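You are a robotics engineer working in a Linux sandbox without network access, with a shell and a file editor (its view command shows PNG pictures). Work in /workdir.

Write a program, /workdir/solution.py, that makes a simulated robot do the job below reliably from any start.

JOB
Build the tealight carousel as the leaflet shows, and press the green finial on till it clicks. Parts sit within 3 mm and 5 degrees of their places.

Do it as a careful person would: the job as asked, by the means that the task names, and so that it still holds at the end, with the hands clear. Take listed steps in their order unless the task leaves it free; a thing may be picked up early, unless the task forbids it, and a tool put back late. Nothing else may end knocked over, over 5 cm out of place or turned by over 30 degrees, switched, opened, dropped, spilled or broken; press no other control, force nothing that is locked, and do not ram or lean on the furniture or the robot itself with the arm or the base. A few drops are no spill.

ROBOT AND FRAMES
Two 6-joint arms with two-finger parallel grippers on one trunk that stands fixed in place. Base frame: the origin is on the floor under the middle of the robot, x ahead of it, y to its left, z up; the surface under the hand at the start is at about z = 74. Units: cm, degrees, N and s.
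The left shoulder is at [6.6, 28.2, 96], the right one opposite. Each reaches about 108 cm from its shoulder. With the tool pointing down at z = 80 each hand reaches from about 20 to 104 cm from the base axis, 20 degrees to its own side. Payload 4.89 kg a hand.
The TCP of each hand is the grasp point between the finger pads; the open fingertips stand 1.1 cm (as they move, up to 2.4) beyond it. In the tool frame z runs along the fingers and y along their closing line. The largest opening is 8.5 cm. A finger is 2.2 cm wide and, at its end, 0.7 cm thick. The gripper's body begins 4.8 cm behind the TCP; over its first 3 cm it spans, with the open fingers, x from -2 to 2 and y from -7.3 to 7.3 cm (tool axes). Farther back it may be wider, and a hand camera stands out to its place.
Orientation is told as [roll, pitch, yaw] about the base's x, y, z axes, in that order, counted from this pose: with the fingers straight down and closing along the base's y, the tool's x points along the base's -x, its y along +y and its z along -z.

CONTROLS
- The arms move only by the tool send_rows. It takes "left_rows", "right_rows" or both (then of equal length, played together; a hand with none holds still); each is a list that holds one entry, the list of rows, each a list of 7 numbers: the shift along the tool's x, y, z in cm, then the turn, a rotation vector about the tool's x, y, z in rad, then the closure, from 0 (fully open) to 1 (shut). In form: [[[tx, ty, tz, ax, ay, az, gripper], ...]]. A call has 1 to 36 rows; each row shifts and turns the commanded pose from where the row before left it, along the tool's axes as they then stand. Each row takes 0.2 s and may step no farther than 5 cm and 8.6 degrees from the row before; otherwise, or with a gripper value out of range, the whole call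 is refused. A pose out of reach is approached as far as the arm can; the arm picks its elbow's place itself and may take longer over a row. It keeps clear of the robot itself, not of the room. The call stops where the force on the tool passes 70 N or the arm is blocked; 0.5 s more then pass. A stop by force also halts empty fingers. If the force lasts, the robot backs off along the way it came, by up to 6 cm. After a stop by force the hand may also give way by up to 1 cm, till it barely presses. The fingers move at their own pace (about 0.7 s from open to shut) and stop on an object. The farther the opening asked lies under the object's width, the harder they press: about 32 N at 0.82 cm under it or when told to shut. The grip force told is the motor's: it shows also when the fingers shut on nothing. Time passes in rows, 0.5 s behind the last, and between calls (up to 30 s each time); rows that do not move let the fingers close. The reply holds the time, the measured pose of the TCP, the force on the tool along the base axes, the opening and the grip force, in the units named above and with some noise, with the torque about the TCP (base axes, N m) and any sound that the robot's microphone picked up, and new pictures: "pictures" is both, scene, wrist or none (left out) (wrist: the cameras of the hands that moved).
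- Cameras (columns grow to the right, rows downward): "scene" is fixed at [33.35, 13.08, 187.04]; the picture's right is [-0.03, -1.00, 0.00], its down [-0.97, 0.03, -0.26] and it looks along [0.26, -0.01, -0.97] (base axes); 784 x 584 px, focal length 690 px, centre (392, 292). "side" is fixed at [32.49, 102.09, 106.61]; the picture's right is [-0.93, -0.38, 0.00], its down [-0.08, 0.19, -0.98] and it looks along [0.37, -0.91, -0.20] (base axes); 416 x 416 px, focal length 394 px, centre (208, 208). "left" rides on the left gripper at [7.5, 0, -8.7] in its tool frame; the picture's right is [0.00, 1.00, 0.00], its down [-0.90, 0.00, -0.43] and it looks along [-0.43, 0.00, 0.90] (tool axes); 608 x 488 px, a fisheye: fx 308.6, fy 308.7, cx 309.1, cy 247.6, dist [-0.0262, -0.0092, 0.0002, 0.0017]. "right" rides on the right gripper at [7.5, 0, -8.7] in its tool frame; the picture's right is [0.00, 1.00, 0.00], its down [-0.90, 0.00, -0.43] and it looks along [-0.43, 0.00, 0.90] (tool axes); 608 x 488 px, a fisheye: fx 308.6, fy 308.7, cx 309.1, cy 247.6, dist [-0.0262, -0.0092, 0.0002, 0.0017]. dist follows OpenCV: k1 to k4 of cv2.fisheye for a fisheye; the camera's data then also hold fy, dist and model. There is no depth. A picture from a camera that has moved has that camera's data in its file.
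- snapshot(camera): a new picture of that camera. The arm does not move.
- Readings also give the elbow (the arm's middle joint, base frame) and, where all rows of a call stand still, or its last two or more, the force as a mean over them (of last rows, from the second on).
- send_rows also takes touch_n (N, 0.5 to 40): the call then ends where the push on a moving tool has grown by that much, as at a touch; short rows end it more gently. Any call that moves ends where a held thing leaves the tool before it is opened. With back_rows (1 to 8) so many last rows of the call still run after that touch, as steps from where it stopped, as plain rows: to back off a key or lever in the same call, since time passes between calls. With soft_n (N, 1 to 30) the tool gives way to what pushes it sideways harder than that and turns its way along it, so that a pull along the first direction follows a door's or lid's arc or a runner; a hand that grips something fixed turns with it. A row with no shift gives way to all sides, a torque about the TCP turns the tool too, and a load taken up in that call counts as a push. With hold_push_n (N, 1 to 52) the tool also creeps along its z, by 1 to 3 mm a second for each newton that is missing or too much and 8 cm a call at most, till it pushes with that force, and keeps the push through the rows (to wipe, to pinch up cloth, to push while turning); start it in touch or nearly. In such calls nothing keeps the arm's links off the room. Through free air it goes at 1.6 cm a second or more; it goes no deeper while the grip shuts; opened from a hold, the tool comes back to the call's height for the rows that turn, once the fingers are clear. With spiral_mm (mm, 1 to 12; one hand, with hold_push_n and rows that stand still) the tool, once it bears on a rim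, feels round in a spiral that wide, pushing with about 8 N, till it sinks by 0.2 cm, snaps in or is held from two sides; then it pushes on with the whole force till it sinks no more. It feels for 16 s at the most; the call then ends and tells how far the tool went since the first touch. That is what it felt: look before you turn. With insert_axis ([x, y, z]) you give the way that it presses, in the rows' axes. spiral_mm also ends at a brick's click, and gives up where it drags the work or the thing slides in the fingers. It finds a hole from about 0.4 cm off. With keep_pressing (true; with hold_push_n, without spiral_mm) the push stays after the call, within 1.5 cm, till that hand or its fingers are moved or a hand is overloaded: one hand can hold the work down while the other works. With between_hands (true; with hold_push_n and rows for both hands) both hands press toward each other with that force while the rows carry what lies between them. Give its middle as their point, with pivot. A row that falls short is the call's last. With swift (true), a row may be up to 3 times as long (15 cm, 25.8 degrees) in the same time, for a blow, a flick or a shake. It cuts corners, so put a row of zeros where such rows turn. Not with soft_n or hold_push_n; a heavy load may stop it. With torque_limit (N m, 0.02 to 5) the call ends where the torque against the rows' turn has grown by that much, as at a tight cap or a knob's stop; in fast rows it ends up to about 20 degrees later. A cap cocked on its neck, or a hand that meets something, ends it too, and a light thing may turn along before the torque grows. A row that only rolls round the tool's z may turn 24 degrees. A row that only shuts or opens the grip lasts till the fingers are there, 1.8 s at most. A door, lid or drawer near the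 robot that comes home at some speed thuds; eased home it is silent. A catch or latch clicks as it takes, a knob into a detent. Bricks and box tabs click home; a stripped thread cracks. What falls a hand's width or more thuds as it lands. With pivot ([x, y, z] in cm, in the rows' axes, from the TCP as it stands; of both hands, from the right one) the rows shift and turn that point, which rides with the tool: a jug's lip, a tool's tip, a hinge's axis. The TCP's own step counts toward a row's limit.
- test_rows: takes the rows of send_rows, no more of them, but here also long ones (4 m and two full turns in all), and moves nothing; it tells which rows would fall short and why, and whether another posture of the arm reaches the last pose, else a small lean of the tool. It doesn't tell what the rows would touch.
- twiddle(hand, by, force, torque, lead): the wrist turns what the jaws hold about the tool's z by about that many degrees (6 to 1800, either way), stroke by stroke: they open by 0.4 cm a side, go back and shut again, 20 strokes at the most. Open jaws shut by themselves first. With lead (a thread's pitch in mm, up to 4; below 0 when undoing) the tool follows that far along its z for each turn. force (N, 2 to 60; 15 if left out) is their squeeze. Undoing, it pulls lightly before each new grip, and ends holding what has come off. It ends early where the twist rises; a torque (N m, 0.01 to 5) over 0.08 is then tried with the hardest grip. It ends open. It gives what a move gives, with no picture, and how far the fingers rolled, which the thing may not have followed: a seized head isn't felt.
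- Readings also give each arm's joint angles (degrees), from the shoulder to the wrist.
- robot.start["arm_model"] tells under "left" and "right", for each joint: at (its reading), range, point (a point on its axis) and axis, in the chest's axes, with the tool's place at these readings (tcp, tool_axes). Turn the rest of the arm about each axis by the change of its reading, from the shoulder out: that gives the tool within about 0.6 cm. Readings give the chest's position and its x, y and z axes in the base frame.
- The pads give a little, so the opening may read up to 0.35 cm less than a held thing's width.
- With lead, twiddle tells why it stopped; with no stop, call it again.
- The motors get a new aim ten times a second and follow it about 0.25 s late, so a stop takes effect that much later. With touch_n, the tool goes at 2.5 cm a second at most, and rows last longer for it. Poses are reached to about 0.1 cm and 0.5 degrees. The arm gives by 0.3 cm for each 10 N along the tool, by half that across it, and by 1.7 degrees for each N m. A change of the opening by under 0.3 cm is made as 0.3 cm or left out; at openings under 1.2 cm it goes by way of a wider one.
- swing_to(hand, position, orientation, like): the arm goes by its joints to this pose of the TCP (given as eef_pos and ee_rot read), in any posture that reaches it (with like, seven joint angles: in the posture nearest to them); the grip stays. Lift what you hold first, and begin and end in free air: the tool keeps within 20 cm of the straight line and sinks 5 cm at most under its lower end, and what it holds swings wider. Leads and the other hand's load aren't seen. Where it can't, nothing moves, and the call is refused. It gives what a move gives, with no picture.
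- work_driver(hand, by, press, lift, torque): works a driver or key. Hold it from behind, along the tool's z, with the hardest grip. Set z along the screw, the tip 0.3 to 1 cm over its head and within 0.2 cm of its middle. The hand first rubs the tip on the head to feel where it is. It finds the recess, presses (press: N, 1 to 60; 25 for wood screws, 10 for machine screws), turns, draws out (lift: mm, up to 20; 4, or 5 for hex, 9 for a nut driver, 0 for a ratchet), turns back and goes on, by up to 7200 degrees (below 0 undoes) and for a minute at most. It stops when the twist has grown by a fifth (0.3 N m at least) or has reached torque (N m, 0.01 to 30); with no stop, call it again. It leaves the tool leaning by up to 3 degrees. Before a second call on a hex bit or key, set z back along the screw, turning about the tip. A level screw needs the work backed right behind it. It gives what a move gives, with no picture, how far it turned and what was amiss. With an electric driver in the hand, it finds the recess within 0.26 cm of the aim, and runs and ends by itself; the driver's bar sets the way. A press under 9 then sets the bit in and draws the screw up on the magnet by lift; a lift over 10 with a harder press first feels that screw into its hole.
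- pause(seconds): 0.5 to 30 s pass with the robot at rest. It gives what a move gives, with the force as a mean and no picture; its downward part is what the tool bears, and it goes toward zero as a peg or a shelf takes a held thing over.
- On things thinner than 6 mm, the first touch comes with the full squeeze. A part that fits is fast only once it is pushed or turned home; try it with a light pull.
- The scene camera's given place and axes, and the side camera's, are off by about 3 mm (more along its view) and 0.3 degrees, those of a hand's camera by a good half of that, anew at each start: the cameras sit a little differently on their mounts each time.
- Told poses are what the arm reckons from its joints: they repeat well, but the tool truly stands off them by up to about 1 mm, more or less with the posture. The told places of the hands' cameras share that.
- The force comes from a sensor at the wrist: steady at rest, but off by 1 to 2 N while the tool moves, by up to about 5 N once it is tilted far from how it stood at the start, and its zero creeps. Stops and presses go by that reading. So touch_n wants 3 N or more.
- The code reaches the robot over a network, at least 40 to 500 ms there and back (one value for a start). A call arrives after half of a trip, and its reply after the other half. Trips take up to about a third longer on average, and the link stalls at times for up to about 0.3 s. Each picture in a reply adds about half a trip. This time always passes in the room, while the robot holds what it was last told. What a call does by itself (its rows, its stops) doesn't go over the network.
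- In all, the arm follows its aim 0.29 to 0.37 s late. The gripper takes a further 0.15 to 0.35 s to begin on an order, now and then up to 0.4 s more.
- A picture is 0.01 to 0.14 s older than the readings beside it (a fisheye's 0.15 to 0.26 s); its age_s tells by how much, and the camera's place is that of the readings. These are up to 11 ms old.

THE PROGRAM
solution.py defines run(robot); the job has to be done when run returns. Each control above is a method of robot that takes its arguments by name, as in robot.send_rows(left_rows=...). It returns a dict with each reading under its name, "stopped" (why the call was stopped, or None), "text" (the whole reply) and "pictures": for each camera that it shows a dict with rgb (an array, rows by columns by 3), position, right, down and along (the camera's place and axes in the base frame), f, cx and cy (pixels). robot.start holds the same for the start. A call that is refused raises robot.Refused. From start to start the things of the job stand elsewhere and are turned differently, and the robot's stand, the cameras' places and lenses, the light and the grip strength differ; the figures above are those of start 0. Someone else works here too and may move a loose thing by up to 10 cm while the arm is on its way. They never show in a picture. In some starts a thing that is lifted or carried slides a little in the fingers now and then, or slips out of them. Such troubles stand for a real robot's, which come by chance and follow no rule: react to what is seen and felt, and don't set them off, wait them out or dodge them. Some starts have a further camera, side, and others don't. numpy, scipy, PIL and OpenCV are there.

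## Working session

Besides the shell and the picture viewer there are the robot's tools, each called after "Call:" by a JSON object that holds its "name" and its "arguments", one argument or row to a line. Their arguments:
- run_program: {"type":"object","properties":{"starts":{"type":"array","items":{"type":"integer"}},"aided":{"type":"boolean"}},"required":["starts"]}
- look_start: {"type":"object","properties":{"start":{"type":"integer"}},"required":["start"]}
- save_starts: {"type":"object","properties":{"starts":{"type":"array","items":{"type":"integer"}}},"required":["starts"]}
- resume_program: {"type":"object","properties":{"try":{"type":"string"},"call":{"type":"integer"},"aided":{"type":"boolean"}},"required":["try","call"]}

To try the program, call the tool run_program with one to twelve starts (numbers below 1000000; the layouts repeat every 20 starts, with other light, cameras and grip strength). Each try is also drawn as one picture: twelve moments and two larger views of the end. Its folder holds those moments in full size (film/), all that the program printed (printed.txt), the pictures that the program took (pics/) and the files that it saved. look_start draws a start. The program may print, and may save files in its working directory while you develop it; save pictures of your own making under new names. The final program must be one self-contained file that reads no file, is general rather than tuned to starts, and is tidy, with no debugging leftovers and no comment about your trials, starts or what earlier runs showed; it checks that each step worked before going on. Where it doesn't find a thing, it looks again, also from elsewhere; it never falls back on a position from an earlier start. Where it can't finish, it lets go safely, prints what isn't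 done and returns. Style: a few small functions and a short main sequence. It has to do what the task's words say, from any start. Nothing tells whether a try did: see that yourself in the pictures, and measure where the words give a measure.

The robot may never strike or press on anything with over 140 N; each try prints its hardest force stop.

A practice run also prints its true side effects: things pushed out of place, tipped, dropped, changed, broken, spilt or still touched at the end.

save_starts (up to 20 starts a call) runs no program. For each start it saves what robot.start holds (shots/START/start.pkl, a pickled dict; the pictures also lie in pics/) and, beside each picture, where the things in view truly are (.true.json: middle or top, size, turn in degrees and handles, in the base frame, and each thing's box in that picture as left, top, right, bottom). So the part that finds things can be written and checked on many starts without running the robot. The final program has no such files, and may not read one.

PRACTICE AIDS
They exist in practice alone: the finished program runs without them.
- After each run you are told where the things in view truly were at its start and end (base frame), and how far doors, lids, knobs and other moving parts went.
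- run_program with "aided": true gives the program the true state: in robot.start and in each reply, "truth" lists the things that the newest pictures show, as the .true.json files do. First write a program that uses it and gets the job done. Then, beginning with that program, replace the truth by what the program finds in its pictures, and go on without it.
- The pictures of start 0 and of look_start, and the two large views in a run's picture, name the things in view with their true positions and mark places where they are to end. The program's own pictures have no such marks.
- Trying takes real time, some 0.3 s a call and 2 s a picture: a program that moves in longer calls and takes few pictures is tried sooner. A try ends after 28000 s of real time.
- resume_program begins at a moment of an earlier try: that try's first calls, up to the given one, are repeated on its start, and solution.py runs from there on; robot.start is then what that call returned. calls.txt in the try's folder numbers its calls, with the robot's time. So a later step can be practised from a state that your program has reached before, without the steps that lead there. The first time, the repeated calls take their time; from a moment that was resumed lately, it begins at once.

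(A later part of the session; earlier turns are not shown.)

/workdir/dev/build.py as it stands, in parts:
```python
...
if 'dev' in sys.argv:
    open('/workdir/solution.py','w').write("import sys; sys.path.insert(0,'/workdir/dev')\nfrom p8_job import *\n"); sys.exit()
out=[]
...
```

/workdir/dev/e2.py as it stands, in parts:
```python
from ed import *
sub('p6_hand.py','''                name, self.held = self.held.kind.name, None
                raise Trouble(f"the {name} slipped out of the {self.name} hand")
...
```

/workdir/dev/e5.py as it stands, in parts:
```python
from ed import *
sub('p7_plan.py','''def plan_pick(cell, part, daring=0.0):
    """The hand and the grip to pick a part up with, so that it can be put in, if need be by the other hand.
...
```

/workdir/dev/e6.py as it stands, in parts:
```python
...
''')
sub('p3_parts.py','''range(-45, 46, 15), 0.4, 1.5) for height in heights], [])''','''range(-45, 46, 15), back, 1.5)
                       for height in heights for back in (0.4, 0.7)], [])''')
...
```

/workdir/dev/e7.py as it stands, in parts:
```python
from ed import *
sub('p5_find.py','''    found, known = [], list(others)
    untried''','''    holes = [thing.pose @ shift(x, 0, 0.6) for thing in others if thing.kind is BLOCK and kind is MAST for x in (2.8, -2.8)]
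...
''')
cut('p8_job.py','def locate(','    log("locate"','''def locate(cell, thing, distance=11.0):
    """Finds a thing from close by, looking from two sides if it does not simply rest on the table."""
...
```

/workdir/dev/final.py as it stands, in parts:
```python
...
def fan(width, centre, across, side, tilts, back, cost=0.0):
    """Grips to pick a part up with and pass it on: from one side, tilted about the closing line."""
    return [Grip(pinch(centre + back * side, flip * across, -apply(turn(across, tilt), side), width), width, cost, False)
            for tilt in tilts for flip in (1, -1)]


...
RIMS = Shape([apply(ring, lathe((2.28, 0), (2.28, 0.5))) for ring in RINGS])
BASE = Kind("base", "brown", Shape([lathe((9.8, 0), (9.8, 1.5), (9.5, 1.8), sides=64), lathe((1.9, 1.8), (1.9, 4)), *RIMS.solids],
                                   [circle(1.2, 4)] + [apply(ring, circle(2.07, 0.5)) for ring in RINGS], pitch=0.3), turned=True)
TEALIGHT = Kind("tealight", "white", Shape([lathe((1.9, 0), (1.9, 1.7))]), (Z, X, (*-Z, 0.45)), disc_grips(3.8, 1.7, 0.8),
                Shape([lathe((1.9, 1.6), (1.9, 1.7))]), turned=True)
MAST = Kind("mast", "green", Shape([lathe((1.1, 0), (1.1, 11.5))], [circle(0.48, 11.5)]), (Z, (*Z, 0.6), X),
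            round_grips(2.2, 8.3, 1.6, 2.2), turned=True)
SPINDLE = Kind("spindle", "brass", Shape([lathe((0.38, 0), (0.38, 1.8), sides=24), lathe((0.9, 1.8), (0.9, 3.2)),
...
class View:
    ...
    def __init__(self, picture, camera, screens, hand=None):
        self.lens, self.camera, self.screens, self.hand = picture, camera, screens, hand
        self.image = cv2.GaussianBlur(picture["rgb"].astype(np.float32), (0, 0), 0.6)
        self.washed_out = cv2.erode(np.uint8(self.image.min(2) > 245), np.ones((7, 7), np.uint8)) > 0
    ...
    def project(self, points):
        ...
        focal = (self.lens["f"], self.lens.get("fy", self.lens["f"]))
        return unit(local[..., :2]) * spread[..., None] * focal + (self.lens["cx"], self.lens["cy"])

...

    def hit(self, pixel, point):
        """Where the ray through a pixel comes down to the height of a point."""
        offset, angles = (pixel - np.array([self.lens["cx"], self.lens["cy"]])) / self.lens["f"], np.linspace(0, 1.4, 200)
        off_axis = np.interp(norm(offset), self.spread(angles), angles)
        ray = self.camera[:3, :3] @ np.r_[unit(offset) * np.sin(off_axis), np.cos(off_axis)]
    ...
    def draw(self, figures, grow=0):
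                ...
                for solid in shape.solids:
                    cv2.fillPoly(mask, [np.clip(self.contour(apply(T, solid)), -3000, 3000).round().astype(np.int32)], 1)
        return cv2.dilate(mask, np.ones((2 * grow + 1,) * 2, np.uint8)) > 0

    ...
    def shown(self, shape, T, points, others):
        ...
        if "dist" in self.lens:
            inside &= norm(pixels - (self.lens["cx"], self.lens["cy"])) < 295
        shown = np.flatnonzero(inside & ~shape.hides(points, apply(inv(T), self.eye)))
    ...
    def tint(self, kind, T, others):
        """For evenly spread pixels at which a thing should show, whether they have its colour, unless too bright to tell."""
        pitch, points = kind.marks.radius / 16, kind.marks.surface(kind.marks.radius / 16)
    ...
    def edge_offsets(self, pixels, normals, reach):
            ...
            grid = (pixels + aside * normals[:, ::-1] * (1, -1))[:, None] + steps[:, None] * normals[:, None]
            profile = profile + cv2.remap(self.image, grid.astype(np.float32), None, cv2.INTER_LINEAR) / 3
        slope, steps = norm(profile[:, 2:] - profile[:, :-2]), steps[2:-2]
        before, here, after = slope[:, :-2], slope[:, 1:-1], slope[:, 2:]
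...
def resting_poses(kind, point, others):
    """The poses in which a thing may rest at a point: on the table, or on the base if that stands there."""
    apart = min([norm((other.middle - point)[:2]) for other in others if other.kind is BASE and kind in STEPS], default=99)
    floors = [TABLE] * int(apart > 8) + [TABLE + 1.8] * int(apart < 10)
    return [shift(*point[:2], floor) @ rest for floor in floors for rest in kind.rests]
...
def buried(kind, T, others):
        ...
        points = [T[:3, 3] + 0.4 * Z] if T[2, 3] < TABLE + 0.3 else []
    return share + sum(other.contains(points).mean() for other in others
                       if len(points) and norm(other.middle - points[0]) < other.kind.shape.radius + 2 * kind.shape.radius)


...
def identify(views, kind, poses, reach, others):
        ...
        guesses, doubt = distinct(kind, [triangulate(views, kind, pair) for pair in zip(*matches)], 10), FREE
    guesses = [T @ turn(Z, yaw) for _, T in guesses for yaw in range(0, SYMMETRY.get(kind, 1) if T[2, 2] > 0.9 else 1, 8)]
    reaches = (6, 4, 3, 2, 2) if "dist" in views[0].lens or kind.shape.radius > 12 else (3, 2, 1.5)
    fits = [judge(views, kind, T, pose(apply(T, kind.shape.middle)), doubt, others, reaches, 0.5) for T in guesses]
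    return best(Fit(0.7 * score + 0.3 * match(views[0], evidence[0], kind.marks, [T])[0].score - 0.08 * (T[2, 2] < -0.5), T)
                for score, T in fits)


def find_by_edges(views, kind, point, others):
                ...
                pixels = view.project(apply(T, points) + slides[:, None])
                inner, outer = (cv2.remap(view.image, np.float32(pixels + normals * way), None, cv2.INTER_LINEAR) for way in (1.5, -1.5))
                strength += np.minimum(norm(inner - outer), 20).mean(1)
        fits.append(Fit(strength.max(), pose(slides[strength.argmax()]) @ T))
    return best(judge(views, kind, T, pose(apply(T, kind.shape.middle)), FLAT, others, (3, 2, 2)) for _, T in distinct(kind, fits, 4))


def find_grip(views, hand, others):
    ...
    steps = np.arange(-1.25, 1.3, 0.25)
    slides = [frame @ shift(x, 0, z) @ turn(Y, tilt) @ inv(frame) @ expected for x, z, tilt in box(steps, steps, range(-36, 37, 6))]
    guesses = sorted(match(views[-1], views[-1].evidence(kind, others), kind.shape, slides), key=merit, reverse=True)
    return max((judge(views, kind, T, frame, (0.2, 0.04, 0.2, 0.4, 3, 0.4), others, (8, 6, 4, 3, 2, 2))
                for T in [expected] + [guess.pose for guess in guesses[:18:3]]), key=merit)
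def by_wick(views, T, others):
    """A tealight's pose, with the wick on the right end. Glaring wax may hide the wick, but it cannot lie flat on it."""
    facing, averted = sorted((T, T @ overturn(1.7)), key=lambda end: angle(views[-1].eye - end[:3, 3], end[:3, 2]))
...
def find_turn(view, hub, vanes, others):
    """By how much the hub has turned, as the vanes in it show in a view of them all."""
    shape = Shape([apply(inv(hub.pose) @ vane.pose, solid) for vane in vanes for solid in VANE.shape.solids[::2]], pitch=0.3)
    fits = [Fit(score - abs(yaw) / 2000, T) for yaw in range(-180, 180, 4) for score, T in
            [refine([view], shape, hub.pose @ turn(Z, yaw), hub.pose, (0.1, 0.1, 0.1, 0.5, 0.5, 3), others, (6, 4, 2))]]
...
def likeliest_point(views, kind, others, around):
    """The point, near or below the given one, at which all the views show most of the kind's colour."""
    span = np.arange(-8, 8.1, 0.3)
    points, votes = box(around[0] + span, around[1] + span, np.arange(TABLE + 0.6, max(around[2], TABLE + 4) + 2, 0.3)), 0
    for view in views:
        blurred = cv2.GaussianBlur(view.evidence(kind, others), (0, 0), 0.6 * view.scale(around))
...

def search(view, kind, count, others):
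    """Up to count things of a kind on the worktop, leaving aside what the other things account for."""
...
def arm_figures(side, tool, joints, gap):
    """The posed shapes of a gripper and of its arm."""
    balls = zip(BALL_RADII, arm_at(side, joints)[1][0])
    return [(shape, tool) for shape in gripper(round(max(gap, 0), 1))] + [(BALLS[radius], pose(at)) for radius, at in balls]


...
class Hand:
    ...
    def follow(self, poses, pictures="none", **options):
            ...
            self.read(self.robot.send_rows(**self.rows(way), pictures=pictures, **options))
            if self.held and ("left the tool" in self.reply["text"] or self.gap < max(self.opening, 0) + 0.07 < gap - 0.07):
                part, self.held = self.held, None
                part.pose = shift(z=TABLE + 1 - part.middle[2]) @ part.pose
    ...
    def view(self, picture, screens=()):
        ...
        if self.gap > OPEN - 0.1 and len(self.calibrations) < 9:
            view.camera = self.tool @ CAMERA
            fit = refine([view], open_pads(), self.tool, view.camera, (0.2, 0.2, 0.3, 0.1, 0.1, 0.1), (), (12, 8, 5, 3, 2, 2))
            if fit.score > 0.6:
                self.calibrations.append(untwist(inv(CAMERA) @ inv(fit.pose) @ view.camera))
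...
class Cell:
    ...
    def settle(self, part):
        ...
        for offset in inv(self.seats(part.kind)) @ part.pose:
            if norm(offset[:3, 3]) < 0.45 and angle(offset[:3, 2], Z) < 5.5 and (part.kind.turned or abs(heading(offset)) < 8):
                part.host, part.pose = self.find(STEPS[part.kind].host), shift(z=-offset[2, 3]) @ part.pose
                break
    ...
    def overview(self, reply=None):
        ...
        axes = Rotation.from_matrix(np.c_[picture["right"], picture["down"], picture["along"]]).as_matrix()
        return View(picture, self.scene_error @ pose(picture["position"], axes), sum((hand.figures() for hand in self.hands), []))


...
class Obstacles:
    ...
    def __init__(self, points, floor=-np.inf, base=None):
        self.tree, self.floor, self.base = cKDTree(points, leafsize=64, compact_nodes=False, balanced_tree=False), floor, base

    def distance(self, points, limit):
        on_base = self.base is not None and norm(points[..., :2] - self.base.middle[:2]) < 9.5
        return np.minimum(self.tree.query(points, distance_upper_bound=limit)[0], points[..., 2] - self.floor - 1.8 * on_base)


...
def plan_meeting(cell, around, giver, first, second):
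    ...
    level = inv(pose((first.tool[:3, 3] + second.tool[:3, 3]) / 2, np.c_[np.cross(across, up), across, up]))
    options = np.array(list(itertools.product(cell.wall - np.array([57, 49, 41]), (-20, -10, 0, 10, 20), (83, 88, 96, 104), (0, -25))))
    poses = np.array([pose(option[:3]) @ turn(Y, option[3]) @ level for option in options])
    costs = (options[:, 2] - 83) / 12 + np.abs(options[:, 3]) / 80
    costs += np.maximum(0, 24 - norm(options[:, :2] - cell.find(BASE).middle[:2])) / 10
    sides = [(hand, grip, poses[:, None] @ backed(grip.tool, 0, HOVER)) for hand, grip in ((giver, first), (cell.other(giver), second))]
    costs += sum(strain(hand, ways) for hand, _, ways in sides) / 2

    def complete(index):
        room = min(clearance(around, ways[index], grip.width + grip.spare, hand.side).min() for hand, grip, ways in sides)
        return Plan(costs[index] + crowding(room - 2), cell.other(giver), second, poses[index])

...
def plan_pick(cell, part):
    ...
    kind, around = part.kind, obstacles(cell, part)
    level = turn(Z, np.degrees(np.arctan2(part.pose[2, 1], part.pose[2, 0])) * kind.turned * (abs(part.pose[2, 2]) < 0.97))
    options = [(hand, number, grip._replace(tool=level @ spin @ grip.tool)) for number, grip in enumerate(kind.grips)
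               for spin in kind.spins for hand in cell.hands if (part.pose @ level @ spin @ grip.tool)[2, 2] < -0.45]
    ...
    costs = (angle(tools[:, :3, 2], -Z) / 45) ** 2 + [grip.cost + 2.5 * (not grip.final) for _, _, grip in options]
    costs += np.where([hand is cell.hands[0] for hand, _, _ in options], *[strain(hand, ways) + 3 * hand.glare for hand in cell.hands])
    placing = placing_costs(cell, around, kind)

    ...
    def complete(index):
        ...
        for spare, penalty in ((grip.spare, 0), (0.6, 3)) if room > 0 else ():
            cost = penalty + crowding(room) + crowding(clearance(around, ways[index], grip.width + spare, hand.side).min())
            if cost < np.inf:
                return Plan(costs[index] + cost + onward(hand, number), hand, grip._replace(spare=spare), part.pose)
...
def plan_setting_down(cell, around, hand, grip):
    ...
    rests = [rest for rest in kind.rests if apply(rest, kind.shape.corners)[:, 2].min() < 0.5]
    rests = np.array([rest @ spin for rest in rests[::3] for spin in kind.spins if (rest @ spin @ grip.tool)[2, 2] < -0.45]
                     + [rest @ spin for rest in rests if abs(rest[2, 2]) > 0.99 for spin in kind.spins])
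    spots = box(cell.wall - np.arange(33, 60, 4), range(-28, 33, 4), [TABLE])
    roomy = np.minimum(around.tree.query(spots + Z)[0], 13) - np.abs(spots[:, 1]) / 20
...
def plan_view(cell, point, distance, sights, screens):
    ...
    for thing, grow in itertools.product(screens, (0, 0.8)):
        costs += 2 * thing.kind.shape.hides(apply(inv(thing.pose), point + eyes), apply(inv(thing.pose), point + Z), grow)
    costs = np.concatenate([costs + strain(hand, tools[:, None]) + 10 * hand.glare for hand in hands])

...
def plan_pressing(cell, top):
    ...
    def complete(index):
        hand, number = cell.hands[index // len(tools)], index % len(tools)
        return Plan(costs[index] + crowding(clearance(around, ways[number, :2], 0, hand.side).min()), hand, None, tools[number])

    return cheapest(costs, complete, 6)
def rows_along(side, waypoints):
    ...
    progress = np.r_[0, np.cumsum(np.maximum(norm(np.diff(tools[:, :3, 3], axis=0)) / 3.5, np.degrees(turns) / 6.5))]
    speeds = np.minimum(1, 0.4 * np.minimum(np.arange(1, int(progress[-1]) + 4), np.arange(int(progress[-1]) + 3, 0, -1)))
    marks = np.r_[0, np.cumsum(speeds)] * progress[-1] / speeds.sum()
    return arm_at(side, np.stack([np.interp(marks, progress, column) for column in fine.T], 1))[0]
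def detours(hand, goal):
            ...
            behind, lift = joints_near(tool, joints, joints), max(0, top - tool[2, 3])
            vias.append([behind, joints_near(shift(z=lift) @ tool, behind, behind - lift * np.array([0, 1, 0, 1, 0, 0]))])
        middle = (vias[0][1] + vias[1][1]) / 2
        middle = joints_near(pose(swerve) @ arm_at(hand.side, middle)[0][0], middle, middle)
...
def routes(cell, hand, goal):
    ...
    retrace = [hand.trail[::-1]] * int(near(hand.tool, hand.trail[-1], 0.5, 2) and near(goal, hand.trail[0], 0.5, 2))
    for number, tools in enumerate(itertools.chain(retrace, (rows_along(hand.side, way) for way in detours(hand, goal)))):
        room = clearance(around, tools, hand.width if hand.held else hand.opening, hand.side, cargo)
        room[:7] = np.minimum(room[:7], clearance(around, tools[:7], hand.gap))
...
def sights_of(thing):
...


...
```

```bash
cd /workdir/dev; cp p?_*.py bak7/
cat > /tmp/e.py <<'EOF'
import sys; sys.path.insert(0,'/workdir/dev')
from ed import *
f='p3_parts.py'
sub(f,'''    return [Grip(pinch(centre + back * side, flip * across, -apply(turn(across, tilt), side), width), width, cost, False)
            for tilt in tilts for flip in (1, -1)]
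''','''    tools = [pinch(centre + back * side, flip * across, -apply(turn(across, tilt), side), width)
             for tilt in tilts for flip in (1, -1)]
    return [Grip(tool, width, cost, False) for tool in tools]
''')
cut(f,'BASE = Kind("base"','MAST = Kind(','''BASE = Kind("base", "brown", Shape(
    [lathe((9.8, 0), (9.8, 1.5), (9.5, 1.8), sides=64), lathe((1.9, 1.8), (1.9, 4)), *RIMS.solids],
    [circle(1.2, 4)] + [apply(ring, circle(2.07, 0.5)) for ring in RINGS], pitch=0.3), turned=True)
TEALIGHT = Kind("tealight", "white", Shape([lathe((1.9, 0), (1.9, 1.7))]), (Z, X, (*-Z, 0.45)),
                disc_grips(3.8, 1.7, 0.8), Shape([lathe((1.9, 1.6), (1.9, 1.7))]), turned=True)
''')
f='p4_vision.py'
sub(f,'''        offset, angles = (pixel - np.array([self.lens["cx"], self.lens["cy"]])) / self.lens["f"], np.linspace(0, 1.4, 200)
''','''        offset, angles = (pixel - self.centre) / self.lens["f"], np.linspace(0, 1.4, 200)
''')
sub(f,'''focal + (self.lens["cx"], self.lens["cy"])''','focal + self.centre')
sub(f,'''norm(pixels - (self.lens["cx"], self.lens["cy"])) < 295''','norm(pixels - self.centre) < 295')
sub(f,'''        self.image = cv2.GaussianBlur(picture''','''        self.centre = np.array([picture["cx"], picture["cy"]])
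        self.image = cv2.GaussianBlur(picture''')
sub(f,'''                    cv2.fillPoly(mask, [np.clip(self.contour(apply(T, solid)), -3000, 3000).round().astype(np.int32)], 1)
''','''                    contour = np.clip(self.contour(apply(T, solid)), -3000, 3000)
                    cv2.fillPoly(mask, [contour.round().astype(np.int32)], 1)
''')
sub(f,'''For evenly spread pixels at which a thing should show, whether they have its colour, unless too bright to tell.''','''Whether evenly spread pixels of a thing have its colour; those too bright to tell are left out.''')
f='p5_find.py'
sub(f,'''    apart = min([norm((other.middle - point)[:2]) for other in others if other.kind is BASE and kind in STEPS], default=99)
''','''    bases = [other for other in others if other.kind is BASE and kind in STEPS]
    apart = min([norm((base.middle - point)[:2]) for base in bases], default=np.inf)
''')
sub(f,'''    return share + sum(other.contains(points).mean() for other in others
                       if len(points) and norm(other.middle - points[0]) < other.kind.shape.radius + 2 * kind.shape.radius)
''','''    for other in others:
        if len(points) and norm(other.middle - points[0]) < other.kind.shape.radius + 2 * kind.shape.radius:
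            share += other.contains(points).mean()
    return share
''')
sub(f,'''    guesses = [T @ turn(Z, yaw) for _, T in guesses for yaw in range(0, SYMMETRY.get(kind, 1) if T[2, 2] > 0.9 else 1, 8)]
''','''    yaws = range(0, SYMMETRY.get(kind, 1), 8)
    guesses = [T @ turn(Z, yaw) for _, T in guesses for yaw in (yaws if T[2, 2] > 0.9 else [0])]
''')
sub(f,'''    return best(Fit(0.7 * score + 0.3 * match(views[0], evidence[0], kind.marks, [T])[0].score - 0.08 * (T[2, 2] < -0.5), T)
                for score, T in fits)
''','''    areas = [match(views[0], evidence[0], kind.marks, [T])[0].score for _, T in fits]
    return best(Fit(0.7 * score + 0.3 * area - 0.08 * (T[2, 2] < -0.5), T) for (score, T), area in zip(fits, areas))
''')
sub(f,'''                inner, outer = (cv2.remap(view.image, np.float32(pixels + normals * way), None, cv2.INTER_LINEAR) for way in (1.5, -1.5))
''','''                inner, outer = (view.sample(pixels + normals * way) for way in (1.5, -1.5))
''')
sub('p4_vision.py','''            profile = profile + cv2.remap(self.image, grid.astype(np.float32), None, cv2.INTER_LINEAR) / 3
''','''            profile = profile + self.sample(grid) / 3
''')
sub('p4_vision.py','''    def hit(self''','''    def sample(self, grid):
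        """The picture's colours at a grid of places between its pixels."""
        return cv2.remap(self.image, grid.astype(np.float32), None, cv2.INTER_LINEAR)

    def hit(self''')
sub(f,'''    return best(judge(views, kind, T, pose(apply(T, kind.shape.middle)), FLAT, others, (3, 2, 2)) for _, T in distinct(kind, fits, 4))
''','''    return best(judge(views, kind, T, pose(apply(T, kind.shape.middle)), FLAT, others, (3, 2, 2))
                for _, T in distinct(kind, fits, 4))
''')
sub(f,'''    slides = [frame @ shift(x, 0, z) @ turn(Y, tilt) @ inv(frame) @ expected for x, z, tilt in box(steps, steps, range(-36, 37, 6))]
''','''    slides = [frame @ shift(x, 0, z) @ turn(Y, tilt) @ inv(frame) @ expected
              for x, z, tilt in box(steps, steps, range(-36, 37, 6))]
''')
sub(f,'''A tealight's pose, with the wick on the right end. Glaring wax may hide the wick, but it cannot lie flat on it.''','''A tealight's pose with the wick on the right end. Where glare hides the wick, one that lies flat is upright.''')
sub(f,'''    shape = Shape([apply(inv(hub.pose) @ vane.pose, solid) for vane in vanes for solid in VANE.shape.solids[::2]], pitch=0.3)
''','''    solids = [apply(inv(hub.pose) @ vane.pose, solid) for vane in vanes for solid in VANE.shape.solids[::2]]
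    shape = Shape(solids, pitch=0.3)
''')
sub(f,'''    span = np.arange(-8, 8.1, 0.3)
    points, votes = box(around[0] + span, around[1] + span, np.arange(TABLE + 0.6, max(around[2], TABLE + 4) + 2, 0.3)), 0
''','''    span, heights = np.arange(-8, 8.1, 0.3), np.arange(TABLE + 0.6, max(around[2], TABLE + 4) + 2, 0.3)
    points, votes = box(around[0] + span, around[1] + span, heights), 0
''')
cut(f,'def search(',None,'''def mast_in_block(view, others):
    """A list with the mast, if it stands in one of the holes of its block."""
    holes = [thing.pose @ shift(x, 0, 0.6) for thing in others if thing.kind is BLOCK for x in (2.8, -2.8)]
    fits = [judge([view], MAST, T, T, (0.4, 0.4, 0.04, 0.5, 0.5, 1), others, (3, 2, 1.5), 0.5) for T in holes]
    return [Thing(MAST, best(fits).pose)] if fits and best(fits).score > 0.5 else []


def home_in(view, evidence, kind, seed, size, others):
    """The best fit of a resting thing to a patch of its colour, of this size, round the seed."""
    widest = size / 2 + kind.shape.radius * (1 if kind is LEAFLET else 0.4)
    for reach in [min(widest, 40)] + [finer for finer in (widest / 5, widest / 25) if finer > 1.5]:
        rough = best(match(view, evidence, kind.marks, resting_poses(kind, seed, others), reach))
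        seed = apply(rough.pose, kind.marks.middle)
    return identify([view], kind, resting_poses(kind, seed, others), 1.5, others) if rough.score > 0.2 else rough


def search(view, kind, count, others):
    """Up to count things of a kind on the worktop, leaving aside what the other things account for."""
    if kind is MAST and count and (standing := mast_in_block(view, others)):
        return standing
    found, known = [], list(others)
    untried = view.draw([(WORKTOP, np.eye(4))]) & ~view.draw([(KEEP_OFF, np.eye(4))]) & ~view.draw(view.screens, 12)
    evidence = view.evidence(kind, known)
    while sum(fit.score > 0.75 for fit in found) < count:
        _, labels, stats, centres = cv2.connectedComponentsWithStats(((evidence > 0) & untried).astype(np.uint8))
        if len(stats) < 2:
            break
        blob = 1 + stats[1:, cv2.CC_STAT_AREA].argmax()
        area, seed = stats[blob, cv2.CC_STAT_AREA], view.hit(centres[blob], Z * (TABLE + min(kind.shape.middle[2], 5)))
        if area / view.scale(seed) ** 2 < 0.12 * kind.shape.radius ** 1.5:
            break
        fit = home_in(view, evidence, kind, seed, stats[blob, 2:4].max() / view.scale(seed), known)
        fresh = fit.score > 0.45 and view.draw([(kind.shape, fit.pose)])[labels > 0].sum() > 0.1 * area
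        if fresh:
            found.append(fit)
            known.append(Thing(kind, fit.pose))
            evidence = view.evidence(kind, known)
        untried &= ~view.draw([(kind.shape, fit.pose)], 2) if fresh else labels != blob
    return [Thing(kind, fit.pose) for fit in sorted(found, key=lambda fit: -fit.score)[:count]]
''')
f='p6_hand.py'
sub(f,'''    balls = zip(BALL_RADII, arm_at(side, joints)[1][0])
    return [(shape, tool) for shape in gripper(round(max(gap, 0), 1))] + [(BALLS[radius], pose(at)) for radius, at in balls]
''','''    balls = [(BALLS[radius], pose(centre)) for radius, centre in zip(BALL_RADII, arm_at(side, joints)[1][0])]
    return [(shape, tool) for shape in gripper(round(max(gap, 0), 1))] + balls
''')
sub(f,'''            if self.held and ("left the tool" in self.reply["text"] or self.gap < max(self.opening, 0) + 0.07 < gap - 0.07):
''','''            shut_on_nothing = self.gap < max(self.opening, 0) + 0.07 < gap - 0.07
            if self.held and (shut_on_nothing or "left the tool" in self.reply["text"]):
''')
sub(f,'''            view.camera = self.tool @ CAMERA
            fit = refine([view], open_pads(), self.tool, view.camera, (0.2, 0.2, 0.3, 0.1, 0.1, 0.1), (), (12, 8, 5, 3, 2, 2))
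''','''            view.camera, doubt = self.tool @ CAMERA, (0.2, 0.2, 0.3, 0.1, 0.1, 0.1)
            fit = refine([view], open_pads(), self.tool, view.camera, doubt, (), (12, 8, 5, 3, 2, 2))
''')
sub(f,'''            if norm(offset[:3, 3]) < 0.45 and angle(offset[:3, 2], Z) < 5.5 and (part.kind.turned or abs(heading(offset)) < 8):
''','''            straight = angle(offset[:3, 2], Z) < 5.5 and (part.kind.turned or abs(heading(offset)) < 8)
            if straight and norm(offset[:3, 3]) < 0.45:
''')
sub(f,'''        return View(picture, self.scene_error @ pose(picture["position"], axes), sum((hand.figures() for hand in self.hands), []))
''','''        arms = [figure for hand in self.hands for figure in hand.figures()]
        return View(picture, self.scene_error @ pose(picture["position"], axes), arms)
''')
f='p7_plan.py'
sub(f,'''        self.tree, self.floor, self.base = cKDTree(points, leafsize=64, compact_nodes=False, balanced_tree=False), floor, base
''','''        self.tree = cKDTree(points, leafsize=64, compact_nodes=False, balanced_tree=False)
        self.floor, self.base = floor, base
''')
sub(f,'''        return np.minimum(self.tree.query(points, distance_upper_bound=limit)[0], points[..., 2] - self.floor - 1.8 * on_base)
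''','''        height = points[..., 2] - self.floor - 1.8 * on_base
        return np.minimum(self.tree.query(points, distance_upper_bound=limit)[0], height)
''')
sub(f,'''    options = np.array(list(itertools.product(cell.wall - np.array([57, 49, 41]), (-20, -10, 0, 10, 20), (83, 88, 96, 104), (0, -25))))
''','''    spots = box(cell.wall - np.array([57, 49, 41]), (-20, -10, 0, 10, 20), (83, 88, 96, 104))
    options = np.array([(*spot, pitch) for spot in spots for pitch in (0, -25)])
''')
sub(f,'''    sides = [(hand, grip, poses[:, None] @ backed(grip.tool, 0, HOVER)) for hand, grip in ((giver, first), (cell.other(giver), second))]
''','''    sides = [(hand, grip, poses[:, None] @ backed(grip.tool, 0, HOVER))
             for hand, grip in ((giver, first), (cell.other(giver), second))]
''')
sub(f,'''        room = min(clearance(around, ways[index], grip.width + grip.spare, hand.side).min() for hand, grip, ways in sides)
''','''        room = np.min([clearance(around, ways[index], grip.width + grip.spare, hand.side)
                       for hand, grip, ways in sides])
''')
sub(f,'''    level = turn(Z, np.degrees(np.arctan2(part.pose[2, 1], part.pose[2, 0])) * kind.turned * (abs(part.pose[2, 2]) < 0.97))
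''','''    lying = kind.turned and abs(part.pose[2, 2]) < 0.97
    level = turn(Z, np.degrees(np.arctan2(part.pose[2, 1], part.pose[2, 0])) * lying)
''')
sub(f,'''    costs += np.where([hand is cell.hands[0] for hand, _, _ in options], *[strain(hand, ways) + 3 * hand.glare for hand in cell.hands])
''','''    efforts = [strain(hand, ways) + 3 * hand.glare for hand in cell.hands]
    costs += np.where([hand is cell.hands[0] for hand, _, _ in options], *efforts)
''')
sub(f,'''            cost = penalty + crowding(room) + crowding(clearance(around, ways[index], grip.width + spare, hand.side).min())
''','''            approach = clearance(around, ways[index], grip.width + spare, hand.side).min()
            cost = penalty + crowding(room) + crowding(approach)
''')
sub(f,'''    rests = np.array([rest @ spin for rest in rests[::3] for spin in kind.spins if (rest @ spin @ grip.tool)[2, 2] < -0.45]
                     + [rest @ spin for rest in rests if abs(rest[2, 2]) > 0.99 for spin in kind.spins])
''','''    handy = [rest @ spin for rest in rests[::3] for spin in kind.spins if (rest @ spin @ grip.tool)[2, 2] < -0.45]
    rests = np.array(handy + [rest @ spin for rest in rests if abs(rest[2, 2]) > 0.99 for spin in kind.spins])
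''')
sub(f,'''        costs += 2 * thing.kind.shape.hides(apply(inv(thing.pose), point + eyes), apply(inv(thing.pose), point + Z), grow)
''','''        back = inv(thing.pose)
        costs += 2 * thing.kind.shape.hides(apply(back, point + eyes), apply(back, point + Z), grow)
''')
sub(f,'''        return Plan(costs[index] + crowding(clearance(around, ways[number, :2], 0, hand.side).min()), hand, None, tools[number])
''','''        room = clearance(around, ways[number, :2], 0, hand.side).min()
        return Plan(costs[index] + crowding(room), hand, None, tools[number])
''')
sub(f,'''    speeds = np.minimum(1, 0.4 * np.minimum(np.arange(1, int(progress[-1]) + 4), np.arange(int(progress[-1]) + 3, 0, -1)))
''','''    rows = np.arange(1, int(progress[-1]) + 4)
    speeds = np.minimum(1, 0.4 * np.minimum(rows, rows[::-1]))
''')
sub(f,'''            vias.append([behind, joints_near(shift(z=lift) @ tool, behind, behind - lift * np.array([0, 1, 0, 1, 0, 0]))])
''','''            leaned_back = behind - lift * np.array([0, 1, 0, 1, 0, 0])
            vias.append([behind, joints_near(shift(z=lift) @ tool, behind, leaned_back)])
''')
sub(f,'''    for number, tools in enumerate(itertools.chain(retrace, (rows_along(hand.side, way) for way in detours(hand, goal)))):
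''','''    fresh = (rows_along(hand.side, way) for way in detours(hand, goal))
    for number, tools in enumerate(itertools.chain(retrace, fresh)):
''')
f='p8_job.py'
sub(f,'''    axis = thing.pose[:3, 2]
    return [Z] if thing.kind not in (MAST, TEALIGHT) else circle(1, 1.8, 12) if abs(axis[2]) > 0.5 else [Z + axis, Z - axis]
''','''    if thing.kind not in (MAST, TEALIGHT):
        return [Z]
    axis = thing.pose[:3, 2]
    return circle(1, 1.8, 12) if abs(axis[2]) > 0.5 else [Z + axis, Z - axis]
''')
cut(f,'def locate(','def turned_like','''def locate(cell, thing, distance=11.0):
    """Finds a thing from close by, looking from two sides if it does not simply rest on the table."""
    kind = thing.kind
    others = [other for other in cell.things if not other.stands_on(thing) and other.kind is not LEAFLET]
    views = try_look(cell, thing.middle, distance, sights_of(thing), others)
    if not views:
        return False
    poses = resting_poses(kind, thing.middle, others)
    if kind in STEPS:
        poses += [seat for seat in cell.seats(kind) if norm(apply(seat, kind.shape.middle) - thing.middle) < 3]
    fit = identify(views, kind, poses, 3, others)
    log("locate", views[0], fit, kind)
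    if fit.score < (0.65 if kind is MAST else 0.75) and kind in STEPS:
        aside = [sight for sight in circle(1, 1.1, 12) if angle(sight, views[0].eye - thing.middle) > 35]
        views += try_look(cell, thing.middle, distance, aside, others)
    if len(views) == 2:
        fit = find_tumbled(views, kind, thing.middle, others)
        log("tumbled", views, fit, kind)
    if fit.score < (0.5 if kind in STEPS else 0.6):
        return False
    cell.relocate(thing, turned_like(kind, right_way_up(views, kind, fit.pose, others), thing.pose))
    log("wick" if kind is TEALIGHT else "peg", None, by_wick.log, round(thing.pose[2, 2], 1)) if kind in (TEALIGHT, VANE) else 0
    measure_neighbours(cell, views, thing)
    return True


def measure_neighbours(cell, views, thing):
    """Refines the poses of the loose things that a hand has to pass on its way to this one."""
    for other in cell.loose():
        if other.kind is not LEAFLET and 0 < norm(other.middle - thing.middle) < other.kind.shape.radius + 11:
            fit = judge(views, other.kind, other.pose, pose(other.middle), (0.5, 0.5, 0.04, 0.5, 0.5, 3),
                        cell.without(other), (10, 7, 4, 3, 2))
            if fit.score > 0.65:
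                cell.relocate(other, fit.pose)


''')
sub('p5_find.py','def mast_in_block','''def find_tumbled(views, kind, around, others):
    """The best fit, in any pose, of a thing that two views show near a point."""
    point = likeliest_point(views, kind, others, around)
    fit = identify(views, kind, tumbled_poses(kind, point), kind.shape.radius, others)
    if fit.score >= 0.65:
        return fit
    return best([Fit(fit.score - 0.1, fit.pose), find_by_edges(views, kind, point, others)])


def mast_in_block''')
sub(f,'''        return best(judge([view], kind, T, pose(T[:3, 3]), (sideways, sideways, height, tilt, tilt, spin), others) for T in poses)
''','''        doubt = (sideways, sideways, height, tilt, tilt, spin)
        return best(judge([view], kind, T, pose(T[:3, 3]), doubt, others) for T in poses)
''')
sub(f,'''    if not (hand.feel(goal, 0.4) or norm(hand.tool[:3, 3] - goal[:3, 3]) < 0.3) or not hand.squeeze(part.kind, grip.width):
''','''    arrived = hand.feel(goal, 0.4) or norm(hand.tool[:3, 3] - goal[:3, 3]) < 0.3
    if not (arrived and hand.squeeze(part.kind, grip.width)):
''')
sub(f,'''    undone = [f"{STOCK[kind] - len(cell.built(kind))} x {kind.name}" for kind in STEPS if len(cell.built(kind)) < STOCK[kind]]
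''','''    undone = [f"{left} x {kind.name}" for kind in STEPS if (left := STOCK[kind] - len(cell.built(kind)))]
''')
EOF
python /tmp/e.py; python build.py; grep -n ".\{121,\}" final.py | cut -c1-150
python - <<'EOF'
import ast,re,collections
src=open('/workdir/dev/final.py').read(); t=ast.parse(src)
names=collections.Counter(re.findall(r'[A-Za-z_]\w*',src))
defs=[n.name for n in ast.walk(t) if isinstance(n,(ast.FunctionDef,ast.ClassDef))]+[x.id for n in t.body if isinstance(n,ast.Assign) for g in n.targets for x in ast.walk(g) if isinstance(x,ast.Name)]+[a.asname or a.name for n in t.body if isinstance(n,(ast.Import,ast.ImportFrom)) for a in n.names]
print('unused',[d for d in defs if names[d]<2])
print(sorted([(n.end_lineno-n.lineno+1,n.name) for n in ast.walk(t) if isinstance(n,ast.FunctionDef)])[::-1][:12])
EOF
OMP_NUM_THREADS=1 python t28.py 200 229 2>&1 | tail -5; python build.py dev
```

```text
1821 lines; longest 120
unused []
[(32, 'plan_pick'), (30, 'survey'), (25, 'refine'), (25, 'put_in'), (23, 'search'), (23, 'line_up'), (22, 'install'), (21, 'match'), (21, 'locate'), (20, 'press'), (20, 'plan_meeting'), (20, 'detours')]
226 [165. 190. 208.]  teal@50,36:2
30 [140. 149. 160.] [210. 229. 243.] 0.7932692 0.9367816
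```

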